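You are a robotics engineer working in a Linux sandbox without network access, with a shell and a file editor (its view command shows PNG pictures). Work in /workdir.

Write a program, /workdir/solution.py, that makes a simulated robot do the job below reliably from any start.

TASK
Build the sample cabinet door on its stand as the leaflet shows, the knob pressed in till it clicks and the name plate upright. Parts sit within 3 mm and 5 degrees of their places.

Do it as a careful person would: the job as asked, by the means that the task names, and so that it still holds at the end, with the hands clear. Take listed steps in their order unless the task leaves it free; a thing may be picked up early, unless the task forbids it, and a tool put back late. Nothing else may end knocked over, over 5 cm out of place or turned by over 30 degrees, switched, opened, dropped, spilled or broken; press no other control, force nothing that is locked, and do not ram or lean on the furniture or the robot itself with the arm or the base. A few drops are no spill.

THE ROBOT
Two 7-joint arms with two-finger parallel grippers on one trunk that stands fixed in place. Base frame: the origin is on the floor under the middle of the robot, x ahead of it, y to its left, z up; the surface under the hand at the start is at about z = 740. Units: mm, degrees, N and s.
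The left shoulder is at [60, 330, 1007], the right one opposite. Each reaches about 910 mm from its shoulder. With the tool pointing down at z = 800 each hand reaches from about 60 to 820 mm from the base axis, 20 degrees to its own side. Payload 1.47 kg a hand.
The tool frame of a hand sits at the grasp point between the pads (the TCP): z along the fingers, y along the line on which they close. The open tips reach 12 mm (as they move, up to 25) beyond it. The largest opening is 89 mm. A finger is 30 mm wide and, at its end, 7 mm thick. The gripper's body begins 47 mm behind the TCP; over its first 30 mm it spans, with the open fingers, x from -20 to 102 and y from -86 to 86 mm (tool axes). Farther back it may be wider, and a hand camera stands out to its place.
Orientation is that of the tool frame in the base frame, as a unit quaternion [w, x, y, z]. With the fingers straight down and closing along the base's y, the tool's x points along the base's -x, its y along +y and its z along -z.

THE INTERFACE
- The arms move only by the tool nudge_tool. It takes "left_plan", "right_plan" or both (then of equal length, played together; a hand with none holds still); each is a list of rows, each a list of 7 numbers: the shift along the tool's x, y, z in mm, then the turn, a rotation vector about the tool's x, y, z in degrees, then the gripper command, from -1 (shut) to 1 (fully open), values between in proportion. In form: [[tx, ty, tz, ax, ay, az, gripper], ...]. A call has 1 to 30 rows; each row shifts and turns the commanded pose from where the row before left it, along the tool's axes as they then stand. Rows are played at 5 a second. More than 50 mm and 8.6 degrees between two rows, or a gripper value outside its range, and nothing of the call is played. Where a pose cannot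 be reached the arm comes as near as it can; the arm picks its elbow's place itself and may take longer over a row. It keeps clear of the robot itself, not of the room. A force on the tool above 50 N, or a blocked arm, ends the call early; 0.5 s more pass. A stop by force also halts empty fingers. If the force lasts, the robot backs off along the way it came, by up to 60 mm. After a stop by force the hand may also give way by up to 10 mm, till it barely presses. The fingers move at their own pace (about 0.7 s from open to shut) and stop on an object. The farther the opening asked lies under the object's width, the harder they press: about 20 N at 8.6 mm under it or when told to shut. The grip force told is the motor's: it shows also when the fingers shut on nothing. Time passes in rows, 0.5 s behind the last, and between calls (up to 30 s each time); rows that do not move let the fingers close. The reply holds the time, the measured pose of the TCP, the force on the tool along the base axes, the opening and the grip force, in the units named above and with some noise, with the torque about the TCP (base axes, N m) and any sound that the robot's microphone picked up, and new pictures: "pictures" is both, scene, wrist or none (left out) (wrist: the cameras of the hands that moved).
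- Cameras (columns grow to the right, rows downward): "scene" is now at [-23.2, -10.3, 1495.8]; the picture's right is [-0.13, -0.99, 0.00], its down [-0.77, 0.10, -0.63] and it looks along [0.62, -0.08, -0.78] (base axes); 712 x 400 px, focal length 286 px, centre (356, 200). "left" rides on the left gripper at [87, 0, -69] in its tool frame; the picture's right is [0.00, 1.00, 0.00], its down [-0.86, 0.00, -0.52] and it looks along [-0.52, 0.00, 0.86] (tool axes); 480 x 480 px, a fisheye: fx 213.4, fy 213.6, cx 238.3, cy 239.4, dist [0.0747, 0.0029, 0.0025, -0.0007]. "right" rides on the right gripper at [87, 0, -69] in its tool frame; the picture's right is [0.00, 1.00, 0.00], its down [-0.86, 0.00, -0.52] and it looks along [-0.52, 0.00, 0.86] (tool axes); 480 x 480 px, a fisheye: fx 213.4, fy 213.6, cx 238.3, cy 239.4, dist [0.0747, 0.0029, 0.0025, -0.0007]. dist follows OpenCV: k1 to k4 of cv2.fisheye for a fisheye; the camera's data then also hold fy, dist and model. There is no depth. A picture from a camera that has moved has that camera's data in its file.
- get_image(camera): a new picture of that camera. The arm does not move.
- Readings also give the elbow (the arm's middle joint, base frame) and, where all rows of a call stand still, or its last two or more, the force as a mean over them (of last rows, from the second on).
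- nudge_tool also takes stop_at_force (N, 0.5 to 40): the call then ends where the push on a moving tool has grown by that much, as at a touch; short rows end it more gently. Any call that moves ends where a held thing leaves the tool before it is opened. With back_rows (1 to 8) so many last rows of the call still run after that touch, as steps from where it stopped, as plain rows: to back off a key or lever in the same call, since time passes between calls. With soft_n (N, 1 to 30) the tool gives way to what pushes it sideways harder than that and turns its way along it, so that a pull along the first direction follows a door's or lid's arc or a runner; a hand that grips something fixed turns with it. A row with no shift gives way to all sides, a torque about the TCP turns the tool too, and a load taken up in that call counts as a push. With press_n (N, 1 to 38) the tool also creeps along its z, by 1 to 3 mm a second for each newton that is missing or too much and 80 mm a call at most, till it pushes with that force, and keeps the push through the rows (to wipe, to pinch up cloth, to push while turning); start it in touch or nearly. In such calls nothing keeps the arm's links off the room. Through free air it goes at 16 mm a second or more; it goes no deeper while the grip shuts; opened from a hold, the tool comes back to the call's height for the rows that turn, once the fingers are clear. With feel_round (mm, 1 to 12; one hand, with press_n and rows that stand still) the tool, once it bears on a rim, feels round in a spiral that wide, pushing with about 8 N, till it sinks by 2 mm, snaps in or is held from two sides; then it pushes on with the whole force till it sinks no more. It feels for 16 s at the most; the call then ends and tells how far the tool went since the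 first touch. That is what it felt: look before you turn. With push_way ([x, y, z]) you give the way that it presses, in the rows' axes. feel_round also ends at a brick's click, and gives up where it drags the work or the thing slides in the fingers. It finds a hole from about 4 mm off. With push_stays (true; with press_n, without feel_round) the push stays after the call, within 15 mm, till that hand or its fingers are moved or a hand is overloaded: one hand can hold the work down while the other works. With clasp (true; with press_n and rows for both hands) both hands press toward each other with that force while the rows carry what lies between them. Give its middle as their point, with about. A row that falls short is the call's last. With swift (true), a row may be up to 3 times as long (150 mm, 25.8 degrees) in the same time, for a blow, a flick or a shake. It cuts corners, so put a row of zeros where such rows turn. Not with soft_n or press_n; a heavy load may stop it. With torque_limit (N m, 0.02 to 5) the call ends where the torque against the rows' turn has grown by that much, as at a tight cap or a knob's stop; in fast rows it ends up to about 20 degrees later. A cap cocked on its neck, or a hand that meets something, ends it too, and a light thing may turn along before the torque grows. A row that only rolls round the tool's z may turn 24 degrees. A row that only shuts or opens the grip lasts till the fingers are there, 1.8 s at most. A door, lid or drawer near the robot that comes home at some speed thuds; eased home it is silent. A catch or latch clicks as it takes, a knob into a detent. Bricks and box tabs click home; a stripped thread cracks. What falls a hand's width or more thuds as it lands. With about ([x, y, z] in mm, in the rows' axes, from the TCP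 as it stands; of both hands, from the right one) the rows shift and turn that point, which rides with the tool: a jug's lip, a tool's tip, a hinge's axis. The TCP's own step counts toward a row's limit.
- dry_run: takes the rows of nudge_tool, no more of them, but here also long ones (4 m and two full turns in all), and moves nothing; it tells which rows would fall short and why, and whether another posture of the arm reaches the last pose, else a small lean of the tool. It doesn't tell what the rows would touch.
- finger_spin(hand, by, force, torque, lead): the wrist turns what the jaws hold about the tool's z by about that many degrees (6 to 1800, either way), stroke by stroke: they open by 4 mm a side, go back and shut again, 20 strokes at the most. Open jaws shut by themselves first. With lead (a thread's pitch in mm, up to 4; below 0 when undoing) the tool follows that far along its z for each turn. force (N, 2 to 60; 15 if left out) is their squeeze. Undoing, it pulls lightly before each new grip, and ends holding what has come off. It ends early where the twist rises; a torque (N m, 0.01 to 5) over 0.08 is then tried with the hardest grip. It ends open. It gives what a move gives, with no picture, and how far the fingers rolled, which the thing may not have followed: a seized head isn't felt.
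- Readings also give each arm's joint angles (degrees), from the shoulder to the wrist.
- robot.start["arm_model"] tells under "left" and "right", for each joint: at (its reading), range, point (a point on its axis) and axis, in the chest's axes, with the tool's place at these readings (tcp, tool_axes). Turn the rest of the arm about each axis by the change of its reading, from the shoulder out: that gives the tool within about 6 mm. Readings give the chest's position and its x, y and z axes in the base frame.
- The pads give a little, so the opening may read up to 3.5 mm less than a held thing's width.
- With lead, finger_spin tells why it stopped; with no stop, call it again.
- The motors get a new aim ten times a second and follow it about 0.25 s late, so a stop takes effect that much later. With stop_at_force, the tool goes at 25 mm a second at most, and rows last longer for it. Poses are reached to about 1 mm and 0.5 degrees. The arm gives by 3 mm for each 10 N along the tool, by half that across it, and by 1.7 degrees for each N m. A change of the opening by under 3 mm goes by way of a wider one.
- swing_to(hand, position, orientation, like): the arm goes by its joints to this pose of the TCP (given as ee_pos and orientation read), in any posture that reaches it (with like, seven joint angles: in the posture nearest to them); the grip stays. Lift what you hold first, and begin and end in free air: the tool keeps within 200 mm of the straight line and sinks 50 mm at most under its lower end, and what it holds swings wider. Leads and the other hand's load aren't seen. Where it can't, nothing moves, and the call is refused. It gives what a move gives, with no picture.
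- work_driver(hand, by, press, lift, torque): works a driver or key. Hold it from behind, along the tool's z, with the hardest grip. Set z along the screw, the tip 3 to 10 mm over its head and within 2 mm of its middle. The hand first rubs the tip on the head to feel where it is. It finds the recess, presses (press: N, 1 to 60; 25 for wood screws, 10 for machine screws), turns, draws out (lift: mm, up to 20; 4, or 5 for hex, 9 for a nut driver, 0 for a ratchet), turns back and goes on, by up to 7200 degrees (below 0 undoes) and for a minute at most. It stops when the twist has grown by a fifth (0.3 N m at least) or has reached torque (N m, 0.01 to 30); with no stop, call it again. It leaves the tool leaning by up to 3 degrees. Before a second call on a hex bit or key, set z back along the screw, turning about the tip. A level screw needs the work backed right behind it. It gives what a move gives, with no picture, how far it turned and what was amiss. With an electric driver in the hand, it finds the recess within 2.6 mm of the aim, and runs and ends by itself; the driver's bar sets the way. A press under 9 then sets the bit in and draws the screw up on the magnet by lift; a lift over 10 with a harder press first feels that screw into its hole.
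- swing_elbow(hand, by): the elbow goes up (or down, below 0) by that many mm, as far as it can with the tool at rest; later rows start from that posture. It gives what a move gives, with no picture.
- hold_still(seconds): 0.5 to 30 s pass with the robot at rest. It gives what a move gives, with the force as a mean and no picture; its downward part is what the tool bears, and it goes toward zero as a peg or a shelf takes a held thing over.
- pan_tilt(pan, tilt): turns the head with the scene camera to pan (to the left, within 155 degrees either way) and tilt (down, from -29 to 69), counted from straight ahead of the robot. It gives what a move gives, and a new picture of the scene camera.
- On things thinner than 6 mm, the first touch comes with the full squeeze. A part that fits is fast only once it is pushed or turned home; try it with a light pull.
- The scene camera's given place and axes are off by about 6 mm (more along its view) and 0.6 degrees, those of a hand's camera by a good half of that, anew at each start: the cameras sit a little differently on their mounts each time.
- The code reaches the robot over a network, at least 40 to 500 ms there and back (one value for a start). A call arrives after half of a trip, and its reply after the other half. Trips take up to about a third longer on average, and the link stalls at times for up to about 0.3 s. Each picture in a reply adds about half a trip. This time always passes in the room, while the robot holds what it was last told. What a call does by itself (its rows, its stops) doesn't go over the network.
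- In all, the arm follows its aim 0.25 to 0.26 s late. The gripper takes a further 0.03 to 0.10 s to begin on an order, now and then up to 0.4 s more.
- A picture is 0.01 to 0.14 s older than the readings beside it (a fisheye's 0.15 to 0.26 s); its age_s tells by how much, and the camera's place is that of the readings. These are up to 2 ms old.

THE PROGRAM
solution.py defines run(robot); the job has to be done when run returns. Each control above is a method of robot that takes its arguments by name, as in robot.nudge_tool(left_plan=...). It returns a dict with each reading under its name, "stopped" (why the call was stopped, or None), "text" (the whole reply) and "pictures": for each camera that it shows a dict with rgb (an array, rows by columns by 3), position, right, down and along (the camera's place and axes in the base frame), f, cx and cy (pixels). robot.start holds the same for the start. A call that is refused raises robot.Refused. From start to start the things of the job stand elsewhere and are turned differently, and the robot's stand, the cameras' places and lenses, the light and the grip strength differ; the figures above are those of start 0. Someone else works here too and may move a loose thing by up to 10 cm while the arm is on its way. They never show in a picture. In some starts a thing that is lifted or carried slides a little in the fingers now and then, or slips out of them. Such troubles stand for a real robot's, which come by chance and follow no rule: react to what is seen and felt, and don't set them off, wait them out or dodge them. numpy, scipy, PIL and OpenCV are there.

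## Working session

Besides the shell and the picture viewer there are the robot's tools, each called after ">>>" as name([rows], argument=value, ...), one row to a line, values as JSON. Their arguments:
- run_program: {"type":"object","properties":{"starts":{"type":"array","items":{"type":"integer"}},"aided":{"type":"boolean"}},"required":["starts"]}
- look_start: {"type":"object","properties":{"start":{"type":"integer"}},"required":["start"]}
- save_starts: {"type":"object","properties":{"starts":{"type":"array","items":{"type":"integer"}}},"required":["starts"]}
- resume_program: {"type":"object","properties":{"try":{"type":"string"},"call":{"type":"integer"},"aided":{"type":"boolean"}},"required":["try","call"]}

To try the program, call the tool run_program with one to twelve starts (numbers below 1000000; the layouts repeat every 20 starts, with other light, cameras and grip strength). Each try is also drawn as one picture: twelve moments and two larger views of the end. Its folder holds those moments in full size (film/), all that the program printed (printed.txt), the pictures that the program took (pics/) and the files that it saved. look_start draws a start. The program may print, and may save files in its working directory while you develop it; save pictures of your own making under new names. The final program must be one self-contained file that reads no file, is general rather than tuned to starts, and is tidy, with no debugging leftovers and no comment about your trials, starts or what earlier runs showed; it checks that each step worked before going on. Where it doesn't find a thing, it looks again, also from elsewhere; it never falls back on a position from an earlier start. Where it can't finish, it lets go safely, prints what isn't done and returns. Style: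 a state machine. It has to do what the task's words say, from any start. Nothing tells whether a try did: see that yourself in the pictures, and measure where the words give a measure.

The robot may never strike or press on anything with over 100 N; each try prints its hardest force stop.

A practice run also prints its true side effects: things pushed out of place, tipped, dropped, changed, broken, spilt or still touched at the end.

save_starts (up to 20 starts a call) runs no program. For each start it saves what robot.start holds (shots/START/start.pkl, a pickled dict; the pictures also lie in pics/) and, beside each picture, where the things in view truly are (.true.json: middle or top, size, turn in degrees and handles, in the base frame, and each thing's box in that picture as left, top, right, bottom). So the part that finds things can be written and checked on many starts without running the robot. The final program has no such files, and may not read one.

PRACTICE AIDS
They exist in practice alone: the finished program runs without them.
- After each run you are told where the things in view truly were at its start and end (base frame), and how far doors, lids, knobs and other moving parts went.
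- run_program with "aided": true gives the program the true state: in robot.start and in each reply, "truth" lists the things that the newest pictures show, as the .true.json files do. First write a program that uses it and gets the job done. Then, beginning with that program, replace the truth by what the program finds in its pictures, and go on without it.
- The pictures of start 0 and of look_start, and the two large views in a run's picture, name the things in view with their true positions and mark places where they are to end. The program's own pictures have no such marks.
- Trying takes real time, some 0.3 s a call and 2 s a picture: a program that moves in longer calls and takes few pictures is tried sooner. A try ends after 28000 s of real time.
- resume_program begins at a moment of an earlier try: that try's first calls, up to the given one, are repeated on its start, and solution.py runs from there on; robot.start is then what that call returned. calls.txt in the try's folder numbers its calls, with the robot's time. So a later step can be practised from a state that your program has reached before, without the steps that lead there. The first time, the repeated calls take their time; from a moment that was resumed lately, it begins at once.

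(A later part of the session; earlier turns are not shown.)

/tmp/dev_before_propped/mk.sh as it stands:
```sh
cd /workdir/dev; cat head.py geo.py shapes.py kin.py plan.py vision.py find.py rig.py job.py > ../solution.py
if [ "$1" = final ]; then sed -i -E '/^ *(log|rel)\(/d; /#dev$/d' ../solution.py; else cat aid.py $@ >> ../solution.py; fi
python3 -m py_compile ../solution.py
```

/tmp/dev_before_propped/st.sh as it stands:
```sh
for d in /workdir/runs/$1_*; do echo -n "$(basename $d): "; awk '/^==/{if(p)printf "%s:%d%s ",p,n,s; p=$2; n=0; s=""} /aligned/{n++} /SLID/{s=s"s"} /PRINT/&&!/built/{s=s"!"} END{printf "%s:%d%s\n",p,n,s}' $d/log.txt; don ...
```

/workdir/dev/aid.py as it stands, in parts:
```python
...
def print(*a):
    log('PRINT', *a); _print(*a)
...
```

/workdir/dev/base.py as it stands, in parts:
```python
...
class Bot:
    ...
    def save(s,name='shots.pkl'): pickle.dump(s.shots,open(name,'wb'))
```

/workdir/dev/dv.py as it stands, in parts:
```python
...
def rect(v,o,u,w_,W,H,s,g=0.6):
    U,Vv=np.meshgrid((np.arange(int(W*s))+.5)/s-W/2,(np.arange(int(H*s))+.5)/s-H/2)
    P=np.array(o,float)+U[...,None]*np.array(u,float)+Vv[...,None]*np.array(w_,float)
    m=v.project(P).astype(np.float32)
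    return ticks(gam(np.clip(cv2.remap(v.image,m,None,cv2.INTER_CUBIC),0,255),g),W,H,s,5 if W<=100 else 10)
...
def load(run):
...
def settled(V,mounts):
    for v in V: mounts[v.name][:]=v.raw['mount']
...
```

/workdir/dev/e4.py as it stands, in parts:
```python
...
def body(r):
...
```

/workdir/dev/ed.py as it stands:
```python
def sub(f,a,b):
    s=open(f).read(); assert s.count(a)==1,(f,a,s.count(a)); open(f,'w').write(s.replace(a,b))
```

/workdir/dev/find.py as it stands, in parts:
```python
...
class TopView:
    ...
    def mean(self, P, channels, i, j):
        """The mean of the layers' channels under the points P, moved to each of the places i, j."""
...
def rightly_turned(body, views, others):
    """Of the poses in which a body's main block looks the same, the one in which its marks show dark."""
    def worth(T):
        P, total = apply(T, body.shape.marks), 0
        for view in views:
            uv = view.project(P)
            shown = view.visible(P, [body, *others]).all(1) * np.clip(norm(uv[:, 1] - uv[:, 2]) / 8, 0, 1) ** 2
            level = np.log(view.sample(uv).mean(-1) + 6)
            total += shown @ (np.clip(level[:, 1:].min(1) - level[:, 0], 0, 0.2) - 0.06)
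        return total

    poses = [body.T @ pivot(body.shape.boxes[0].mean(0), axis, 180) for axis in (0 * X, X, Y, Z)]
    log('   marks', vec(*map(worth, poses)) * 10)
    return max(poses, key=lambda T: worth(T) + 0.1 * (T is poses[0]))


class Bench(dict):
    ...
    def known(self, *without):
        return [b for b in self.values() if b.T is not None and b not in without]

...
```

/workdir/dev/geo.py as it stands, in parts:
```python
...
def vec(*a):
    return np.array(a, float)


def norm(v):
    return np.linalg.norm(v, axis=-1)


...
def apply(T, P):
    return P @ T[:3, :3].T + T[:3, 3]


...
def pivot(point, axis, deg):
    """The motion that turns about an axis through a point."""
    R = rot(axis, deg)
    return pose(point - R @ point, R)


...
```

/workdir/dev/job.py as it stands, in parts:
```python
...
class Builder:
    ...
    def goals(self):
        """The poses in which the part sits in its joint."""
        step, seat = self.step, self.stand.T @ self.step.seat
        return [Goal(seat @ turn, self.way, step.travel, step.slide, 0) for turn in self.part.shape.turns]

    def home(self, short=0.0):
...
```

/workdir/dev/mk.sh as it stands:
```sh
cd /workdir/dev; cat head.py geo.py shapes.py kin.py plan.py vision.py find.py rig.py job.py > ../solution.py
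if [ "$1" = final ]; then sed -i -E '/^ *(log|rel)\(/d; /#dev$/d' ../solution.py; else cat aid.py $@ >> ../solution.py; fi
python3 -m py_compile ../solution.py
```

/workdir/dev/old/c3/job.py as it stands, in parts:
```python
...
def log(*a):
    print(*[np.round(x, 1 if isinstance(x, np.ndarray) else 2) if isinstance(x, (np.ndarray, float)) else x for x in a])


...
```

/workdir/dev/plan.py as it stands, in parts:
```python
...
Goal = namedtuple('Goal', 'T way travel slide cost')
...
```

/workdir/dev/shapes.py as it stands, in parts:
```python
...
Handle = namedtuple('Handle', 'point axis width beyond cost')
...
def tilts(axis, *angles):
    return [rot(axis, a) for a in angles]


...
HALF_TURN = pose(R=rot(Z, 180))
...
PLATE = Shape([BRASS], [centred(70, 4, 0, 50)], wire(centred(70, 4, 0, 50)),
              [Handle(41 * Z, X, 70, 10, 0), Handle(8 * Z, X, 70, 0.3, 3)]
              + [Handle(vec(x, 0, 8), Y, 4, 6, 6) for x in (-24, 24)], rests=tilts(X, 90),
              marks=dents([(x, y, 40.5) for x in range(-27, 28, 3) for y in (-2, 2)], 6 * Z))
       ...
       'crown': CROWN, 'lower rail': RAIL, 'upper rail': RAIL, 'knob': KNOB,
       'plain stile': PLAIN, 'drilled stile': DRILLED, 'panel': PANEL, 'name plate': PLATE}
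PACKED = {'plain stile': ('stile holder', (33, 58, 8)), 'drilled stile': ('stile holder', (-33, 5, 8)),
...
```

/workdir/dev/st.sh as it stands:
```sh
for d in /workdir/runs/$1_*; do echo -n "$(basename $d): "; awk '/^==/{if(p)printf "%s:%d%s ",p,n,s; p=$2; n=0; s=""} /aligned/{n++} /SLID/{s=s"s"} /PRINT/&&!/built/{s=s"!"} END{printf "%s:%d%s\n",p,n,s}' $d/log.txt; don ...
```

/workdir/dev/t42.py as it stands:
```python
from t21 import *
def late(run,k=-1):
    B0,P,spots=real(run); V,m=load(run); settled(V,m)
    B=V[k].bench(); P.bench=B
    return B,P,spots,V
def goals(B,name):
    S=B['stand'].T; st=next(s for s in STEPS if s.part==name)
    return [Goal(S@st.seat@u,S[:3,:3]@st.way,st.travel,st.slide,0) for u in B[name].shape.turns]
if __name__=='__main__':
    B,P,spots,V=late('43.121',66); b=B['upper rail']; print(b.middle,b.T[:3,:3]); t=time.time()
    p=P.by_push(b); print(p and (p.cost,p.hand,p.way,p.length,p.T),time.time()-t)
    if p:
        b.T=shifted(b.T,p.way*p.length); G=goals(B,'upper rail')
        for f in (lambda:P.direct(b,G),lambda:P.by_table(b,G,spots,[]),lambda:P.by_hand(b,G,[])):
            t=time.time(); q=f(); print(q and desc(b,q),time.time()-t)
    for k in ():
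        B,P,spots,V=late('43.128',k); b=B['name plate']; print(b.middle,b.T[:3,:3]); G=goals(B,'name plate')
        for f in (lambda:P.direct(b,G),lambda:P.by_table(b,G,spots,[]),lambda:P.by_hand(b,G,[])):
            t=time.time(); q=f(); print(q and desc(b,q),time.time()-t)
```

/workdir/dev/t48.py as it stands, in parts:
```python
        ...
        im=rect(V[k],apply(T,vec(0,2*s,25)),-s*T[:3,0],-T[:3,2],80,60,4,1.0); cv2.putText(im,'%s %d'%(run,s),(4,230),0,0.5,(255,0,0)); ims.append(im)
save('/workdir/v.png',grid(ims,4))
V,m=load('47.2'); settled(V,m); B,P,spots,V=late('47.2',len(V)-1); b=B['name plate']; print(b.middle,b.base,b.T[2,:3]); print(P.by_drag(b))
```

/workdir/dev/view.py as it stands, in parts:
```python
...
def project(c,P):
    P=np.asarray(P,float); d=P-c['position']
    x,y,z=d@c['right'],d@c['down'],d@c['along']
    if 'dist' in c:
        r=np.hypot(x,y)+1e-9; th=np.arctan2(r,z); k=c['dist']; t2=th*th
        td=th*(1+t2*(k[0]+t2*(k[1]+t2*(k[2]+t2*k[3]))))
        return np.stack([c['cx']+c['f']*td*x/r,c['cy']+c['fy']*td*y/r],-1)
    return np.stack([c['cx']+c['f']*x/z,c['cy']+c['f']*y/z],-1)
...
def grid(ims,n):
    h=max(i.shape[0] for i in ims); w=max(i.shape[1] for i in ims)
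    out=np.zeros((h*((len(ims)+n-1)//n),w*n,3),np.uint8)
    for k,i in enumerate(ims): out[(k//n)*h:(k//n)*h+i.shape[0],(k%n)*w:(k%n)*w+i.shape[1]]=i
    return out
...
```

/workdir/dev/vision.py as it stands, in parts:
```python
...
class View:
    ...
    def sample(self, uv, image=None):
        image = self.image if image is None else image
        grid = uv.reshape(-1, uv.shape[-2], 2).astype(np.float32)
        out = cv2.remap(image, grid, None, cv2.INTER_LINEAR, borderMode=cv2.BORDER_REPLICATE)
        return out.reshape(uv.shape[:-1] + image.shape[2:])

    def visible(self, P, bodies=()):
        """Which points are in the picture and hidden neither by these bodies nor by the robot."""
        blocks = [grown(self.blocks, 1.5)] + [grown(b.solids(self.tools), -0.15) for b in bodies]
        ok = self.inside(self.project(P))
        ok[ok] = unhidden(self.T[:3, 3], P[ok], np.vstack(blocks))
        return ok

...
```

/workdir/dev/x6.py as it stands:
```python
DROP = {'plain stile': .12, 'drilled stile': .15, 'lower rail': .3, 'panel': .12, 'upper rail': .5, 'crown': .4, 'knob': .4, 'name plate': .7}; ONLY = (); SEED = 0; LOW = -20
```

```bash
cd /workdir/dev; export OMP_NUM_THREADS=1; python3 - <<'E'
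from ed import sub
sub('shapes.py',"""+ [Handle(vec(x, 0, 8), Y, 4, 6, 6) for x in (-24, 24)], rests=tilts(X, 90),""","""+ [Handle(vec(x, 0, 8), Y, 4, 6, 6) for x in (-24, 24)], [HALF_TURN], tilts(X, 90),""")
sub('job.py','''        """The poses in which the part sits in its joint."""
        step, seat = self.step, self.stand.T @ self.step.seat
        return [Goal(seat @ turn, self.way, step.travel, step.slide, 0) for turn in self.part.shape.turns]
''','''        """The poses in which the part sits in its joint. A plate from its holder keeps the same face in front."""
        step, part, seat = self.step, self.part, self.stand.T @ self.step.seat
        turns = part.shape.turns[:1 if part.shape is PLATE and part.base else None]
        return [Goal(seat @ turn, self.way, step.travel, step.slide, 0) for turn in turns]
''')
E
sh mk.sh; cat > t49.py <<'E'
from t42 import *
ims=[]
for run in ('46.40','46.42','46.43','46.46','46.48','46.49','46.50','47.2','47.11','43.128'):
    V,m=load(run); settled(V,m); k=0
    while k<len(V)-1:
        if 'examine' in V[k].tag:
            j=k
            while j<len(V)-1 and 'examine' in V[j].tag and j<k+4: j+=1
            B=V[j].bench(); b=B['name plate']; vs=V[k:j]; k=j
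            if b.T is None or b.base or b.hand or norm((vs[0].T[:3,3]-b.middle)[:2])>130: continue
            others=B.known(b); out=[]
            poses=[b.T@pivot(25*Z,a,180) for a in (0*X,X)]
            for T in poses:
                P=apply(T,b.shape.marks); t=np.zeros(3)
                for v in vs:
                    uv=v.project(P); shown=v.visible(P,[b,*others]).all(1)*np.clip(norm(uv[:,1]-uv[:,2])/8,0,1)**2
                    L=np.log(v.sample(uv).mean(-1)+6)
                    t+=shown@(np.clip(L[:,1:].min(1)-L[:,0],0,.2)-.06),shown@(np.clip(np.abs(np.median(L,1)-L[:,0]),0,.2)-.06),shown.sum()
                out.append(t)
            print(len(ims),run,j,(out[0]-out[1])[:2].round(2),out[0][2].round(),out[1][2].round())
            T=b.T; s=np.sign(T[2,1]); v=max(vs,key=lambda v:v.visible(apply(T,b.shape.marks[:,0]),[b,*others]).sum()*1000-norm(v.T[:3,3]-b.middle))
            im=rect(v,apply(T,vec(0,2*s,25)),-s*T[:3,0],-T[:3,2],80,60,2,1.0); cv2.putText(im,str(len(ims)),(2,115),0,0.5,(255,0,0)); ims.append(im)
        else: k+=1
save('/workdir/v.png',grid(ims,8))
E
python3 t49.py
```

```text
0 46.40 122 [8.33 8.31] 66.0 60.0
1 46.40 128 [9.1  9.08] 66.0 64.0
2 46.40 144 [8.48 8.46] 66.0 62.0
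3 46.40 150 [8.93 8.92] 66.0 64.0
4 46.40 156 [8.79 8.77] 66.0 64.0
5 46.40 172 [6.32 6.32] 47.0 43.0
6 46.42 118 [0.6  1.49] 63.0 63.0
7 46.42 130 [0.54 2.47] 68.0 67.0
8 46.43 120 [8.65 8.59] 72.0 71.0
9 46.43 134 [10.6  10.53] 76.0 76.0
10 46.46 113 [ 0.04 -0.09] 57.0 59.0
11 46.46 117 [-0.06 -0.05] 76.0 76.0
12 46.46 121 [0.04 0.03] 76.0 76.0
13 46.46 125 [-0.04 -0.12] 76.0 76.0
14 46.46 129 [ 0.07 -0.02] 76.0 76.0
15 46.46 144 [7.08 7.07] 66.0 55.0
16 46.46 156 [6.86 6.86] 62.0 48.0
17 46.48 90 [8.45 8.35] 67.0 65.0
18 46.48 104 [11.93 11.87] 76.0 76.0
19 46.48 118 [12.04 12.  ] 76.0 76.0
20 46.48 132 [12.1  12.07] 76.0 76.0
21 46.49 113 [0.31 0.97] 48.0 25.0
22 46.50 96 [3.38 4.26] 67.0 65.0
23 46.50 122 [4.61 4.5 ] 44.0 36.0
24 46.50 128 [4.32 4.3 ] 44.0 36.0
25 46.50 134 [4.43 4.4 ] 44.0 36.0
26 46.50 149 [2.75 2.69] 24.0 20.0
27 47.2 29 [3.65 3.35] 57.0 57.0
28 47.2 35 [3.35 3.06] 57.0 57.0
29 47.2 41 [2.7  5.38] 72.0 57.0
30 47.11 38 [0.12 0.13] 74.0 76.0
31 47.11 42 [5.83 5.69] 76.0 76.0
32 43.128 105 [1.43 3.46] 76.0 76.0
33 43.128 115 [1.18 4.67] 76.0 76.0
34 43.128 125 [1.77 4.83] 76.0 76.0
35 43.128 135 [2.16 4.75] 76.0 76.0
36 43.128 145 [0.9  3.81] 76.0 76.0
37 43.128 155 [1.3  4.68] 76.0 76.0
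38 43.128 165 [0.91 3.08] 76.0 76.0
39 43.128 175 [2.94 5.35] 76.0 76.0
```

View /workdir/v.png

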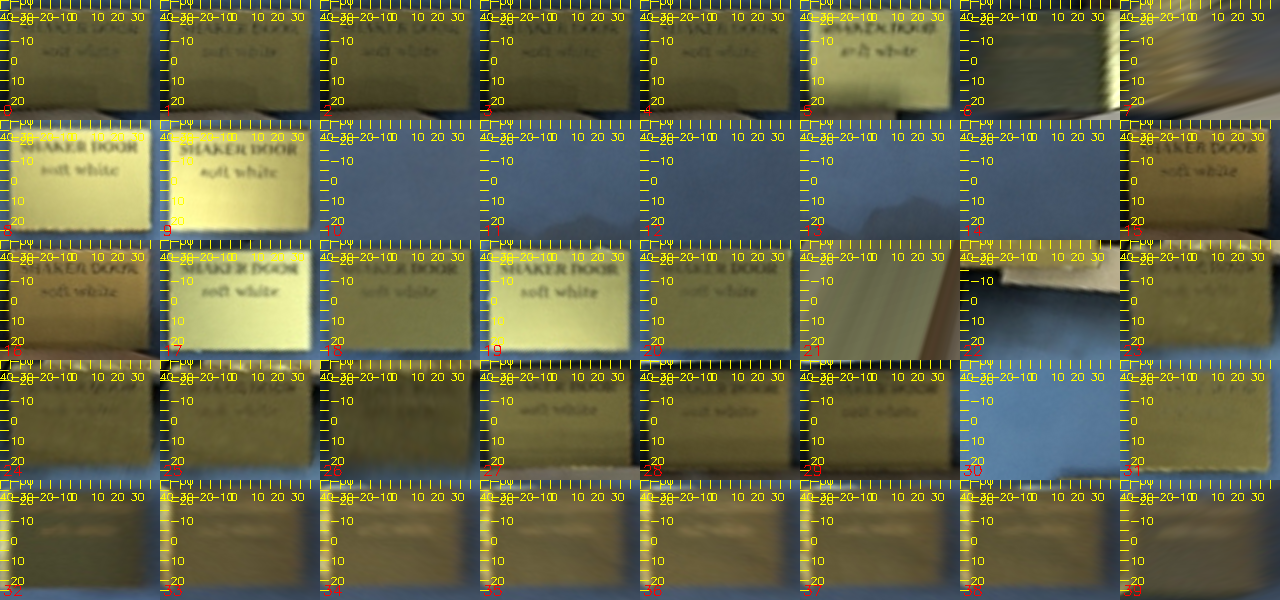

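```bash
cd /workdir/dev; export OMP_NUM_THREADS=1; python3 - <<'E'
from ed import sub
sub('find.py','''the one in which its marks show dark."""''','''the one in which its marks stand out."""''')
sub('find.py','''            total += shown @ (np.clip(level[:, 1:].min(1) - level[:, 0], 0, 0.2) - 0.06)
''','''            darker = np.median(level, 1) - level[:, 0]  # on metal, lettering may also show lighter
            total += shown @ (np.clip(np.abs(darker) if body.shape is PLATE else darker, 0, 0.2) - 0.06)
''')
E
grep -n -A60 "#108 " ../runs/046_start46/log.txt | cut -c1-150 | head -70; sh mk.sh e15.py x6.py
```

```text
270:     #108 right 1007.7
271-   blobs [(np.float64(0.5), array([ 508., -174.,  767.]), array([-0.12,  0.28,  0.95])), (np.float64(0.47), array([ 510., -200.,  773.]), array([-
272-   pool [45, 45, 45, 45, 45, 45]
273-  leaning None (np.float64(0.8251713555045239), np.float64(96.99013232660495))
274-   marks [ 28.2 -19.4 -19.4  28.2]
275-survey [ 1.7  2.2 -5.8 -0.4  0.1  0.2] [-4.2 -0.9  1.3  0.1  0.   0.1] [ 3.7  0.4 -7.6 -0.6  1.   0. ]
276-     #109 right 1044.5
277-     #110 right 1049.2
278-     #111 right 1053.8
279-     #112 right 1058.5
280-   marks [ 45.  -26.4 -26.4  45. ]
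281-== push name plate right [-1.  -0.3  0. ] 100.65 -6.71
282-  pushed 108.65 [1.1, 0.2, 0.6]
283-     #113 right 1095.5
284-     #114 right 1100.1
285-     #115 right 1106.2
286-     #116 right 1110.9
287-   marks [ 60.7 -33.1 -33.1  60.7]
288-== push name plate right [-1.  -0.3  0. ] 96.0 -7.0
289-  pushed 104.0 [0.3, -0.3, 0.4]
290-     #117 right 1146.0
291-     #118 right 1150.8
292-     #119 right 1156.4
293-     #120 right 1161.1
294-   marks [ 57.1 -34.  -34.   57.1]
295-== push name plate right [-1.  -0.3  0. ] 85.16 -7.08
296-  pushed 93.16 [0.2, -1.7, -0.3]
297-     #121 right 1196.7
298-     #122 right 1201.3
299-     #123 right 1207.0
300-     #124 right 1211.7
301-   marks [ 63.4 -40.9 -40.9  63.4]
302-== push name plate right [-1.  -0.3  0. ] 85.16 -7.19
303-  pushed 93.16 [0.4, 0.4, 0.0]
304-     #125 right 1247.3
305-     #126 right 1252.0
306-     #127 right 1258.8
307-     #128 right 1263.4
308-   marks [ 60.1 -38.  -38.   60.1]
309-== push name plate right [-1.  -0.3  0. ] 77.42 -7.24
310-  pushed 85.42 [-0.5, -0.8, 0.3]
311-     #129 right 1299.1
312-     #130 right 1303.7
313-     #131 right 1309.8
314-     #132 right 1314.4
315-PRINT name plate: the part is not where it seemed to be
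316-     #133 scene 1326.1
317-     #134 left 1331.7
318-     #135 left 1339.0
319-     #136 left 1344.7
320-     #137 right 1356.4
321-     #138 right 1362.4
322-     #139 right 1368.2
323-   blobs [(np.float64(0.66), array([ 466., -207.,  748.]), array([-0.1 ,  1.  ,  0.01])), (np.float64(0.49), array([ 484., -212.,  767.]), array([
324-   pool [78, 78, 78, 78, 78, 78]
325-  leaning (np.float64(0.8370051076738738), np.float64(117.82280479181705)) (np.float64(0.8507607546930939), np.float64(118.35765488831129))
326-   marks [-26.1  15.2  15.2 -26.1]
327-survey [ 1.7  2.2 -5.8 -0.4  0.1  0.2] [-4.2 -0.9  1.3  0.1  0.   0.1] [ 3.7  0.4 -7.6 -0.6  1.   0. ]
328-     #140 right 1405.4
329-     #141 right 1411.2
330-     #142 right 1415.8
```

>>> run_program(starts=[40,41,42,43,44,45,46,47,48,49,50,51], aided=true)

```text
start 40: the program ran to its end; ended at 1058 s after 727 calls; force stops 0; side effects: none; picture: runs/048_start40/film.png
truly, at the start (base frame, mm): sample stand middle [575.0, -127.0, 756.0], turned -87.0 degrees; plain stile middle [635.0, 47.0, 854.0], turned -94.0 degrees; drilled stile middle [587.0, 117.0, 854.0], turned -94.0 degrees; door rail middle [469.0, -364.0, 759.0], turned 89.0 degrees; door rail middle [444.0, -54.0, 759.0], turned -96.0 degrees; door panel middle [651.0, -362.0, 814.0], turned -88.0 degrees; crown moulding middle [371.0, -55.0, 751.0], turned 96.0 degrees; name plate middle [576.0, -365.0, 773.0], turned -88.0 degrees; square knob middle [698.0, 2.0, 758.0], turned 64.0 degrees; panel holder middle [616.0, -363.0, 754.0], turned -88.0 degrees; stile holder middle [579.0, 84.0, 755.0], turned -94.0 degrees; slate strip middle [576.0, 237.0, 746.0], turned -87.0 degrees; wick cup middle [616.0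, -486.0, 769.0], turned -90.0 degrees; amber strip middle [626.0, 237.0, 746.0], turned -94.0 degrees
truly, at the end (base frame, mm): sample stand middle [575.0, -127.0, 756.0], turned -87.0 degrees; plain stile middle [581.0, -50.0, 856.0], turned -87.0 degrees; drilled stile middle [588.0, -202.0, 856.0], turned -87.0 degrees; door rail middle [585.0, -126.0, 791.0], turned 93.0 degrees; door rail middle [585.0, -126.0, 943.0], turned -87.0 degrees; door panel middle [585.0, -126.0, 867.0], turned -87.0 degrees; crown moulding middle [585.0, -126.0, 964.0], turned 93.0 degrees; name plate middle [533.0, -129.0, 775.0], turned 93.0 degrees; square knob middle [571.0, -208.0, 917.0], turned -87.0 degrees
lower rail: the right hand lost its load
crown: the right hand lost its load
name plate: the right hand lost its load
The door is built.

start 41: the program ran to its end; ended at 908 s after 449 calls; force stops 0; side effects: none; picture: runs/048_start41/film.png
truly, at the start (base frame, mm): sample stand middle [348.0, 147.0, 756.0], turned -98.0 degrees; plain stile middle [595.0, 36.0, 854.0], turned -102.0 degrees; drilled stile middle [556.0, 111.0, 854.0], turned -102.0 degrees; door rail middle [300.0, -314.0, 759.0], turned 0.0 degrees; door rail middle [390.0, -75.0, 759.0], turned -92.0 degrees; door panel middle [578.0, -307.0, 814.0], turned -108.0 degrees; crown moulding middle [295.0, -149.0, 751.0], turned -95.0 degrees; name plate middle [507.0, -284.0, 773.0], turned -108.0 degrees; square knob middle [512.0, -92.0, 758.0], turned 103.0 degrees; panel holder middle [545.0, -296.0, 754.0], turned -108.0 degrees; stile holder middle [545.0, 80.0, 755.0], turned -102.0 degrees; slate strip middle [476.0, 237.0, 746.0], turned -87.0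 degrees; amber strip middle [526.0, 237.0, 746.0], turned -94.0 degrees; leaflet middle [799.0, -151.0, 873.0], turned -87.0 degrees; wick cup middle [516.0, -486.0, 769.0], turned -90.0 degrees; pearl strip middle [576.0, 237.0, 746.0], turned -88.0 degrees
truly, at the end (base frame, mm): sample stand middle [348.0, 147.0, 756.0], turned -98.0 degrees; plain stile middle [368.0, 221.0, 856.0], turned -98.0 degrees; drilled stile middle [348.0, 70.0, 856.0], turned -97.0 degrees; door rail middle [358.0, 146.0, 791.0], turned -97.0 degrees; door rail middle [390.0, -75.0, 759.0], turned -92.0 degrees; door panel middle [607.0, -92.0, 743.0], turned 2.0 degrees; crown moulding middle [295.0, -149.0, 751.0], turned -95.0 degrees; name plate middle [507.0, -284.0, 773.0], turned -108.0 degrees; square knob middle [512.0, -92.0, 758.0], turned 103.0 degrees; wick cup middle [516.0, -486.0, 769.0], turned -90.0 degrees; black strip middle [491.0, 377.0, 746.0], turned -88.0 degrees
panel: the right hand lost its load
panel: no grasp serves
panel: no grasp serves
panel: no grasp serves
panel: no grasp serves
panel: no grasp serves
panel: no grasp serves
panel: no grasp serves
Not done: panel, upper rail, crown, knob, name plate

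start 42: the program ran to its end; ended at 1316 s after 799 calls; force stops 0; side effects: none; picture: runs/048_start42/film.png
truly, at the start (base frame, mm): sample stand middle [498.0, -82.0, 756.0], turned -91.0 degrees; plain stile middle [578.0, 124.0, 854.0], turned -96.0 degrees; drilled stile middle [532.0, 195.0, 854.0], turned -96.0 degrees; door rail middle [362.0, -290.0, 759.0], turned -84.0 degrees; door rail middle [351.0, -45.0, 759.0], turned -75.0 degrees; door panel middle [524.0, -297.0, 814.0], turned -84.0 degrees; crown moulding middle [276.0, -142.0, 751.0], turned -92.0 degrees; name plate middle [450.0, -305.0, 773.0], turned -84.0 degrees; square knob middle [397.0, 183.0, 758.0], turned 136.0 degrees; panel holder middle [489.0, -300.0, 754.0], turned -84.0 degrees; stile holder middle [523.0, 163.0, 755.0], turned -96.0 degrees; slate strip middle [476.0, 287.0, 746.0], turned -87.0 degrees; wick cup middle [516.0, -436.0, 769.0], turned -90.0 degrees; leaflet middle [794.0, -131.0, 873.0], turned -95.0 degrees; amber strip middle [526.0, 287.0, 746.0], turned -94.0 degrees; basil pot middle [621.0, -436.0, 791.0], turned -90.0 degrees
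truly, at the end (base frame, mm): sample stand middle [498.0, -82.0, 756.0], turned -91.0 degrees; plain stile middle [509.0, -6.0, 856.0], turned -91.0 degrees; drilled stile middle [506.0, -158.0, 856.0], turned -92.0 degrees; door rail middle [508.0, -82.0, 791.0], turned -91.0 degrees; door rail middle [508.0, -81.0, 943.0], turned -91.0 degrees; door panel middle [508.0, -81.0, 867.0], turned -91.0 degrees; crown moulding middle [508.0, -82.0, 964.0], turned -91.0 degrees; name plate middle [456.0, -81.0, 775.0], turned 89.0 degrees; square knob middle [489.0, -162.0, 917.0], turned -92.0 degrees; wick cup middle [516.0, -436.0, 769.0], turned -90.0 degrees; black strip middle [491.0, 427.0, 746.0], turned -88.0 degrees; wick cup middle [516.0, -518.0, 769.0], turned -90.0 degrees
lower rail: the right hand lost its load
upper rail: the right hand lost its load
name plate: the right hand lost its load
name plate: the part is not where it seemed to be
The door is built.

start 43: the program ran to its end; ended at 1004 s after 714 calls; force stops 0; side effects: none; picture: runs/048_start43/film.png
truly, at the start (base frame, mm): sample stand middle [479.0, -129.0, 756.0], turned -99.0 degrees; plain stile middle [603.0, 66.0, 854.0], turned -91.0 degrees; drilled stile middle [552.0, 133.0, 854.0], turned -91.0 degrees; door rail middle [289.0, 45.0, 759.0], turned 103.0 degrees; door rail middle [365.0, -83.0, 759.0], turned -88.0 degrees; door panel middle [488.0, -356.0, 814.0], turned -96.0 degrees; crown moulding middle [274.0, -172.0, 751.0], turned 106.0 degrees; name plate middle [413.0, -349.0, 773.0], turned -96.0 degrees; square knob middle [392.0, 49.0, 758.0], turned -84.0 degrees; slate strip middle [476.0, 237.0, 746.0], turned -87.0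 degrees; stile holder middle [546.0, 100.0, 755.0], turned -91.0 degrees; amber strip middle [526.0, 237.0, 746.0], turned -94.0 degrees; pearl strip middle [576.0, 237.0, 746.0], turned -88.0 degrees; square stone tile middle [641.0, 237.0, 746.0], turned -96.0 degrees; panel holder middle [453.0, -353.0, 754.0], turned -96.0 degrees; black strip middle [491.0, 377.0, 746.0], turned -88.0 degrees
truly, at the end (base frame, mm): sample stand middle [479.0, -129.0, 756.0], turned -99.0 degrees; plain stile middle [501.0, -55.0, 856.0], turned -98.0 degrees; drilled stile middle [477.0, -205.0, 856.0], turned -100.0 degrees; door rail middle [490.0, -130.0, 791.0], turned 81.0 degrees; door rail middle [489.0, -131.0, 943.0], turned -99.0 degrees; door panel middle [490.0, -130.0, 867.0], turned -99.0 degrees; crown moulding middle [489.0, -130.0, 964.0], turned 81.0 degrees; name plate middle [438.0, -122.0, 775.0], turned 81.0 degrees; square knob middle [459.0, -207.0, 917.0], turned 80.0 degrees; panel holder middle [453.0, -353.0, 754.0], turned -96.0 degrees; wick cup middle [516.0, -486.0, 769.0], turned -90.0 degrees; black strip middle [491.0, 377.0, 746.0], turned -88.0 degrees
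upper rail: the right hand lost its load
crown: the right hand lost its load
knob: the part is not seen in its seat
name plate: the right hand lost its load
The door is built.

start 44: the program ran to its end; ended at 981 s after 585 calls; force stops 0; side effects: none; picture: runs/048_start44/film.png
truly, at the start (base frame, mm): sample stand middle [531.0, -161.0, 756.0], turned -91.0 degrees; plain stile middle [625.0, 30.0, 854.0], turned -85.0 degrees; drilled stile middle [567.0, 91.0, 854.0], turned -85.0 degrees; door rail middle [420.0, 72.0, 759.0], turned 99.0 degrees; door rail middle [409.0, -130.0, 759.0], turned -95.0 degrees; door panel middle [527.0, -399.0, 814.0], turned -92.0 degrees; crown moulding middle [336.0, -300.0, 751.0], turned -89.0 degrees; name plate middle [452.0, -396.0, 773.0], turned -92.0 degrees; square knob middle [428.0, -262.0, 758.0], turned -160.0 degrees; stile holder middle [565.0, 58.0, 755.0], turned -85.0 degrees; panel holder middle [492.0, -397.0, 754.0], turned -92.0 degrees; slate strip middle [526.0, 187.0, 746.0], turned -87.0 degrees; amber strip middle [576.0, 187.0, 746.0], turned -94.0 degrees; pearl strip middle [626.0, 187.0, 746.0], turned -88.0 degrees; wick cup middle [566.0, -536.0, 769.0], turned -90.0 degrees
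truly, at the end (base frame, mm): sample stand middle [531.0, -161.0, 756.0], turned -91.0 degrees; plain stile middle [543.0, -85.0, 856.0], turned -91.0 degrees; drilled stile middle [540.0, -237.0, 856.0], turned -91.0 degrees; door rail middle [542.0, -162.0, 791.0], turned 89.0 degrees; door rail middle [542.0, -162.0, 943.0], turned -91.0 degrees; door panel middle [542.0, -162.0, 867.0], turned -91.0 degrees; crown moulding middle [541.0, -161.0, 965.0], turned -91.0 degrees; name plate middle [489.0, -160.0, 775.0], turned -91.0 degrees; square knob middle [523.0, -242.0, 917.0], turned 89.0 degrees; panel holder middle [492.0, -398.0, 754.0], turned -92.0 degrees
lower rail: the right hand lost its load
The door is built.

start 45: the program ran to its end; ended at 1199 s after 820 calls; force stops 0; side effects: none; picture: runs/048_start45/film.png
truly, at the start (base frame, mm): sample stand middle [525.0, -122.0, 756.0], turned 100.0 degrees; plain stile middle [558.0, 87.0, 854.0], turned -90.0 degrees; drilled stile middle [505.0, 153.0, 854.0], turned -90.0 degrees; door rail middle [333.0, -301.0, 759.0], turned 77.0 degrees; door rail middle [367.0, -105.0, 759.0], turned -93.0 degrees; door panel middle [594.0, -350.0, 814.0], turned -78.0 degrees; crown moulding middle [261.0, -116.0, 751.0], turned -92.0 degrees; name plate middle [520.0, -366.0, 773.0], turned -78.0 degrees; square knob middle [361.0, -2.0, 758.0], turned -137.0 degrees; stile holder middle [500.0, 120.0, 755.0], turned -90.0 degrees; panel holder middle [559.0, -357.0, 754.0], turned -78.0 degrees; slate strip middle [476.0, 237.0, 746.0], turned -87.0 degrees; wick cup middle [516.0, -486.0, 769.0], turned -90.0 degrees; amber strip middle [526.0, 237.0, 746.0],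 turned -94.0 degrees; pearl strip middle [576.0, 237.0, 746.0], turned -88.0 degrees; basil pot middle [621.0, -486.0, 791.0], turned -90.0 degrees
truly, at the end (base frame, mm): sample stand middle [525.0, -122.0, 756.0], turned 100.0 degrees; plain stile middle [528.0, -199.0, 856.0], turned 100.0 degrees; drilled stile middle [502.0, -49.0, 856.0], turned 100.0 degrees; door rail middle [515.0, -124.0, 791.0], turned 100.0 degrees; door rail middle [515.0, -124.0, 941.0], turned 99.0 degrees; door panel middle [515.0, -124.0, 866.0], turned 10.0 degrees; crown moulding middle [516.0, -124.0, 965.0], turned -80.0 degrees; square knob middle [519.0, -41.0, 917.0], turned 100.0 degrees; wick cup middle [516.0, -486.0, 769.0], turned -90.0 degrees; black strip middle [491.0, 377.0, 746.0], turned -88.0 degrees
panel: the right hand lost its load
upper rail: the right hand lost its load
crown: the right hand lost its load
The door is built.

start 46: the program ran to its end; ended at 1598 s after 856 calls; force stops 2, the hardest at 50 N; side effects: none; picture: runs/048_start46/film.png
truly, at the start (base frame, mm): 
truly, at the end (base frame, mm): sample stand middle [531.0, -37.0, 756.0], turned -94.0 degrees; plain stile middle [546.0, 38.0, 856.0], turned -94.0 degrees; drilled stile middle [535.0, -113.0, 856.0], turned -94.0 degrees; door rail middle [541.0, -37.0, 791.0], turned 86.0 degrees; door rail middle [541.0, -38.0, 943.0], turned -94.0 degrees; door panel middle [541.0, -38.0, 867.0], turned -94.0 degrees; crown moulding middle [541.0, -38.0, 964.0], turned -94.0 degrees; name plate middle [489.0, -33.0, 775.0], turned 85.0 degrees; square knob middle [518.0, -117.0, 917.0], turned 86.0 degrees
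knob: the right hand lost its load
name plate: the right hand lost its load
name plate: the fingers did not shut on the part
name plate: the fingers did not shut on the part
name plate: the fingers did not shut on the part
The door is built.

start 47: the program ran to its end; ended at 857 s after 519 calls; force stops 0; side effects: none; picture: runs/048_start47/film.png
truly, at the start (base frame, mm): sample stand middle [541.0, -93.0, 756.0], turned 91.0 degrees; plain stile middle [641.0, 98.0, 854.0], turned -100.0 degrees; drilled stile middle [601.0, 173.0, 854.0], turned -100.0 degrees; door rail middle [379.0, 170.0, 759.0], turned -171.0 degrees; door rail middle [423.0, -33.0, 759.0], turned -87.0 degrees; door panel middle [465.0, -307.0, 814.0], turned -87.0 degrees; crown moulding middle [291.0, -146.0, 751.0], turned -85.0 degrees; name plate middle [390.0, -311.0, 773.0], turned -87.0 degrees; square knob middle [333.0, 88.0, 758.0], turned 120.0 degrees; panel holder middle [430.0, -309.0, 754.0], turned -87.0 degrees; wick cup middle [566.0, -436.0, 769.0], turned -90.0 degrees; basil pot middle [671.0, -436.0, 791.0], turned -90.0 degrees; wick cup middle [566.0, -518.0, 769.0], turned -90.0 degrees; stile holder middle [590.0, 141.0, 755.0], turned -100.0 degrees; slate strip middle [526.0, 287.0, 746.0], turned -87.0 degrees; chives pot middle [671.0, -518.0, 793.0], turned -10.0 degrees
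truly, at the end (base frame, mm): sample stand middle [541.0, -93.0, 756.0], turned 91.0 degrees; plain stile middle [532.0, -169.0, 856.0], turned 91.0 degrees; drilled stile middle [530.0, -17.0, 856.0], turned 91.0 degrees; door rail middle [531.0, -93.0, 791.0], turned -89.0 degrees; door rail middle [531.0, -93.0, 943.0], turned -89.0 degrees; door panel middle [531.0, -92.0, 867.0], turned -89.0 degrees; crown moulding middle [531.0, -92.0, 964.0], turned -89.0 degrees; square knob middle [547.0, -12.0, 917.0], turned -98.0 degrees; panel holder middle [430.0, -309.0, 754.0], turned -87.0 degrees
knob: the part has been moved
The door is built.

start 48: the program ran to its end; ended at 777 s after 575 calls; force stops 0; side effects: none; picture: runs/048_start48/film.png
truly, at the start (base frame, mm): sample stand middle [523.0, -32.0, 756.0], turned -91.0 degrees; plain stile middle [562.0, 146.0, 854.0], turned -103.0 degrees; drilled stile middle [525.0, 222.0, 854.0], turned -103.0 degrees; door rail middle [412.0, -265.0, 759.0], turned 8.0 degrees; door rail middle [411.0, 1.0, 759.0], turned -91.0 degrees; door panel middle [597.0, -268.0, 814.0], turned -91.0 degrees; crown moulding middle [314.0, -49.0, 751.0], turned 77.0 degrees; name plate middle [522.0, -267.0, 773.0], turned -91.0 degrees; square knob middle [664.0, -44.0, 758.0], turned -9.0 degrees; panel holder middle [562.0, -267.0, 754.0], turned -91.0 degrees; stile holder middle [513.0, 191.0, 755.0], turned -103.0 degrees; wick cup middle [566.0, -386.0, 769.0], turned -90.0 degrees; slate strip middle [526.0, 337.0, 746.0], turned -87.0 degrees; basil pot middle [671.0, -386.0, 791.0], turned -90.0 degrees; amber strip middle [576.0, 337.0, 746.0], turned -94.0 degrees; wick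 cup middle [566.0, -468.0, 769.0], turned -90.0 degrees
truly, at the end (base frame, mm): sample stand middle [523.0, -32.0, 756.0], turned -91.0 degrees; plain stile middle [534.0, 44.0, 856.0], turned -91.0 degrees; drilled stile middle [532.0, -108.0, 856.0], turned -90.0 degrees; door rail middle [533.0, -32.0, 791.0], turned -91.0 degrees; door rail middle [533.0, -32.0, 943.0], turned -90.0 degrees; door panel middle [533.0, -33.0, 867.0], turned -91.0 degrees; crown moulding middle [533.0, -33.0, 964.0], turned 89.0 degrees; name plate middle [481.0, -32.0, 775.0], turned 89.0 degrees; square knob middle [515.0, -113.0, 917.0], turned 90.0 degrees
name plate: the right hand lost its load
The door is built.

start 49: the program ran to its end; ended at 1959 s after 1077 calls; force stops 1, the hardest at 50 N; side effects: none; picture: runs/048_start49/film.png
truly, at the start (base frame, mm): sample stand middle [539.0, -229.0, 756.0], turned 90.0 degrees; plain stile middle [650.0, -36.0, 854.0], turned -98.0 degrees; drilled stile middle [607.0, 37.0, 854.0], turned -98.0 degrees; door rail middle [433.0, -436.0, 759.0], turned -85.0 degrees; door rail middle [426.0, -145.0, 759.0], turned -92.0 degrees; door panel middle [616.0, -463.0, 814.0], turned -97.0 degrees; crown moulding middle [345.0, -243.0, 751.0], turned -97.0 degrees; name plate middle [542.0, -454.0, 773.0], turned -97.0 degrees; square knob middle [656.0, -182.0, 758.0], turned 88.0 degrees; stile holder middle [597.0, 5.0, 755.0], turned -98.0 degrees; slate strip middle [526.0, 137.0, 746.0], turned -87.0 degrees; amber strip middle [576.0, 137.0, 746.0], turned -94.0 degrees; pearl strip middle [626.0, 137.0, 746.0], turned -88.0 degrees; square stone tile middle [691.0, 137.0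, 746.0], turned -96.0 degrees; black strip middle [541.0, 277.0, 746.0], turned -88.0 degrees; copper strip middle [601.0, 277.0, 746.0], turned -89.0 degrees
truly, at the end (base frame, mm): sample stand middle [539.0, -229.0, 756.0], turned 90.0 degrees; plain stile middle [530.0, -306.0, 856.0], turned 91.0 degrees; drilled stile middle [529.0, -153.0, 856.0], turned 91.0 degrees; door rail middle [529.0, -229.0, 791.0], turned -90.0 degrees; door rail middle [529.0, -230.0, 943.0], turned -89.0 degrees; door panel middle [529.0, -230.0, 867.0], turned -90.0 degrees; crown moulding middle [529.0, -229.0, 964.0], turned -90.0 degrees; name plate middle [351.0, -294.0, 742.0], turned -91.0 degrees; square knob middle [546.0, -148.0, 917.0], turned 120.0 degrees
lower rail: the right hand lost its load
name plate: the right hand lost its load
name plate: the fingers did not shut on the part
name plate: the fingers did not shut on the part
name plate: the fingers did not shut on the part
name plate: the fingers did not shut on the part
name plate: the fingers did not shut on the part
name plate: the fingers did not shut on the part
name plate: the right hand lost its load
Not done: name plate

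start 50: the program ran to its end; ended at 951 s after 652 calls; force stops 0; side effects: none; picture: runs/048_start50/film.png
truly, at the start (base frame, mm): sample stand middle [469.0, -124.0, 756.0], turned -94.0 degrees; plain stile middle [534.0, 57.0, 854.0], turned -98.0 degrees; drilled stile middle [491.0, 129.0, 854.0], turned -98.0 degrees; door rail middle [414.0, -364.0, 759.0], turned -109.0 degrees; door rail middle [364.0, -96.0, 759.0], turned -96.0 degrees; door panel middle [584.0, -343.0, 814.0], turned -87.0 degrees; crown moulding middle [304.0, -155.0, 751.0], turned -88.0 degrees; name plate middle [509.0, -348.0, 773.0], turned -87.0 degrees; square knob middle [280.0, 37.0, 758.0], turned -29.0 degrees; panel holder middle [549.0, -345.0, 754.0], turned -87.0 degrees; stile holder middle [481.0, 97.0, 755.0], turned -98.0 degrees; wick cup middle [516.0, -486.0, 769.0], turned -90.0 degrees; slate strip middle [476.0, 237.0, 746.0], turned -87.0 degrees; amber strip middle [526.0, 237.0, 746.0], turned -94.0 degrees; basil pot middle [621.0, -486.0, 791.0], turned -90.0 degrees; pearl strip middle [576.0, 237.0, 746.0], turned -88.0 degrees
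truly, at the end (base frame, mm): sample stand middle [469.0, -124.0, 756.0], turned -94.0 degrees; plain stile middle [484.0, -48.0, 856.0], turned -93.0 degrees; drilled stile middle [474.0, -200.0, 856.0], turned -93.0 degrees; door rail middle [479.0, -124.0, 791.0], turned -94.0 degrees; door rail middle [479.0, -124.0, 943.0], turned -94.0 degrees; door panel middle [479.0, -123.0, 867.0], turned -94.0 degrees; crown moulding middle [479.0, -124.0, 964.0], turned -94.0 degrees; name plate middle [427.0, -121.0, 775.0], turned -94.0 degrees; square knob middle [457.0, -204.0, 917.0], turned -95.0 degrees; wick cup middle [516.0, -486.0, 769.0], turned -90.0 degrees; black strip middle [491.0, 377.0, 746.0], turned -88.0 degrees
name plate: the right hand lost its load
name plate: the fingers did not shut on the part
The door is built.

start 51: the program ran to its end; ended at 360 s after 254 calls; force stops 0; side effects: none; picture: runs/048_start51/film.png
truly, at the start (base frame, mm): sample stand middle [538.0, -181.0, 756.0], turned -91.0 degrees; plain stile middle [653.0, -2.0, 854.0], turned -89.0 degrees; drilled stile middle [599.0, 63.0, 854.0], turned -89.0 degrees; door rail middle [419.0, -10.0, 759.0], turned 3.0 degrees; door rail middle [418.0, -116.0, 759.0], turned -89.0 degrees; door panel middle [566.0, -411.0, 814.0], turned -90.0 degrees; crown moulding middle [328.0, -193.0, 751.0], turned -87.0 degrees; name plate middle [491.0, -410.0, 773.0], turned -90.0 degrees; square knob middle [467.0, 134.0, 750.0], turned 37.0 degrees; amber strip middle [471.0, 202.0, 746.0], turned -83.0 degrees; slate strip middle [526.0, 187.0, 746.0], turned -87.0 degrees; panel holder middle [531.0, -410.0, 754.0], turned -90.0 degrees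; stile holder middle [595.0, 30.0, 755.0], turned -89.0 degrees; pearl strip middle [626.0, 187.0, 746.0], turned -88.0 degrees; black strip middle [541.0, 327.0, 746.0], turned -88.0 degrees
truly, at the end (base frame, mm): sample stand middle [538.0, -181.0, 756.0], turned -91.0 degrees; plain stile middle [549.0, -105.0, 856.0], turned -90.0 degrees; drilled stile middle [433.0, -229.0, 780.0], turned -127.0 degrees; door rail middle [419.0, -10.0, 759.0], turned 3.0 degrees; door rail middle [418.0, -116.0, 759.0], turned -89.0 degrees; door panel middle [566.0, -411.0, 814.0], turned -90.0 degrees; crown moulding middle [327.0, -193.0, 751.0], turned -87.0 degrees; name plate middle [491.0, -410.0, 773.0], turned -90.0 degrees; square knob middle [339.0, -441.0, 750.0], turned -46.0 degrees
drilled stile: the part met something before its joint
drilled stile: the part met something before its joint
drilled stile: the part met something before its joint
drilled stile: the part met something before its joint
drilled stile: the part met something before its joint
drilled stile: the part met something before its joint
drilled stile: the part met something before its joint
drilled stile: the part met something before its joint
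drilled stile: the part met something before its joint
drilled stile: no place in reach for the part
drilled stile: no place in reach for the part
drilled stile: no place in reach for the part
drilled stile: no place in reach for the part
Not done: drilled stile, lower rail, panel, upper rail, crown, knob, name plate
```

```bash
cd /workdir/dev; sh st.sh 048; grep -n -A48 "== drilled" ../runs/048_start51/log.txt | cut -c1-200 | head -75; tail -12 ../runs/048_start51/log.txt | cut -c1-200
```

```text
048_start40: plain:1s drilled:1 lower:0! lower:1 panel:1 upper:1 crown:0! crown:1 knob:1 name:0! name:0 name:1
048_start41: plain:1 drilled:1s lower:1s panel:0! drag:0!!!!!!!!
048_start42: plain:2 drilled:2 lower:0! lower:1s panel:1s upper:0! upper:1 crown:1s knob:2s name:0! name:0! name:1
048_start43: plain:1 drilled:2 lower:1 panel:1 upper:0! upper:1 crown:0! crown:1 knob:1! name:0! name:1s
048_start44: plain:2 drilled:1s lower:0! lower:1s panel:1s upper:1 crown:1 knob:6 name:1s
048_start45: knob:0 plain:8 drilled:2s lower:1s panel:0! panel:1sss upper:0! upper:1ssss crown:0! crown:1 knob:1s name:1s
048_start46: plain:1 drilled:1 lower:1 panel:1 upper:1 crown:1ss knob:0! knob:1 name:0! name:0! name:0! name:0! drag:0 name:1s
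048_start47: knob:0! knob:0 plain:1 drilled:1 lower:1 panel:1 upper:1 crown:2 knob:1 name:1s
048_start48: plain:1 drilled:4 lower:1 panel:1 upper:1 crown:1 knob:1 name:0! name:1
048_start49: knob:0 plain:2s drilled:1 lower:0! lower:2 panel:1s upper:1 crown:5 knob:1 name:0! name:0! name:0 name:0! name:0! name:0! name:0! name:0! name:0!!
048_start50: plain:6 drilled:1 lower:1 panel:1 upper:1 crown:1s knob:1 name:0! name:0! name:1
048_start51: knob:0 plain:1 drilled:0s!!!!!!!!!!!!!!
62:== drilled stile right 19 6.37 lean [30. 30.] 0.0 22 fence 2 t 232.9
63-     #28 right 237.9
64-  seen 0.41 0.22 0.82 133.8
65-     #29 right 244.5
66-  seen 0.37 0.38 0.74 158.66
67-  free [-0.1, -0.11, -0.29]
68-  grip 19.2 27.9
69-  grip 19.2 28.2
70-     #30 right 255.0
71-     #31 scene 256.1
72-  held [-0.8  0.6  0.4] [0.2 0.1 0.2] 0.74 84.68 84.68 
73-DROP drilled stile [607.4   5.3 999.9] 50.52
74-     #32 right 267.4
75-     #33 scene 268.6
76-  held [ 3.2  0.3 21.1] [-0.4  4.4  0.1] 0.62 57.3 101.34 SLID
77-  held [0.1 0.1 0.1] [-0.3  0.3  0.1] 0.62 102.22 102.22 
78-  door [-0.4 -0.1] 0.09 0.8 270.67
79-PRINT drilled stile: the part met something before its joint
80-     #34 right 278.5
81-     #35 scene 279.6
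82-  held [0.  0.2 0.1] [-0.6  0.3  0.1] 0.61 102.24 102.24 
83-  door [-0.2  0. ] -0.15 0.77 274.29
84-PRINT drilled stile: the part met something before its joint
85-     #36 right 287.7
86-     #37 scene 288.8
87-  held [0.3 0.1 0.3] [-0.4  0.3  0.1] 0.63 103.77 103.77 
88-  door [ 0.1 -0.2] 0.01 0.79 272.95
89-PRINT drilled stile: the part met something before its joint
90-     #38 right 297.4
91-     #39 scene 298.6
92-  held [ 0.  -0.   0.3] [-0.6 -0.2  0. ] 0.64 105.58 105.58 
93-  door [-0.2 -0. ] -0.06 0.8 272.93
94-PRINT drilled stile: the part met something before its joint
95-     #40 right 306.8
96-     #41 scene 308.0
97-  held [-0.2 -0.   0.3] [0.  0.1 0.1] 0.64 108.51 108.51 
98-  door [0.4 0.2] 0.03 0.78 272.33
99-PRINT drilled stile: the part met something before its joint
100-     #42 right 316.4
101-     #43 scene 317.6
102-  held [ 0.  -0.   0.3] [-0.2 -0.3  0. ] 0.62 102.82 102.82 
103-  door [ 0. -0.] 0.04 0.77 274.5
104-PRINT drilled stile: the part met something before its joint
105-     #44 right 325.8
106-     #45 scene 327.0
107-  held [-0.1 -0.1  0.3] [-0.3 -0.6  0. ] 0.65 107.36 107.36 
108-  door [-0.4 -0.1] 0.01 0.78 272.36
109-PRINT drilled stile: the part met something before its joint
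110-     #46 right 335.2
  door [ 0.4 -0.1] 0.06 0.76 267.28
PRINT drilled stile: the part met something before its joint
     #48 right 344.6
     #49 scene 345.7
  held [-0.2 -0.3  0.1] [-0.1 -0.7 -0.1] 0.64 104.38 104.38 
  door [-0.2  0.2] -0.14 0.78 272.76
PRINT drilled stile: the part met something before its joint
PRINT drilled stile: no place in reach for the part
PRINT drilled stile: no place in reach for the part
PRINT drilled stile: no place in reach for the part
PRINT drilled stile: no place in reach for the part
PRINT Not done: drilled stile, lower rail, panel, upper rail, crown, knob, name plate
```

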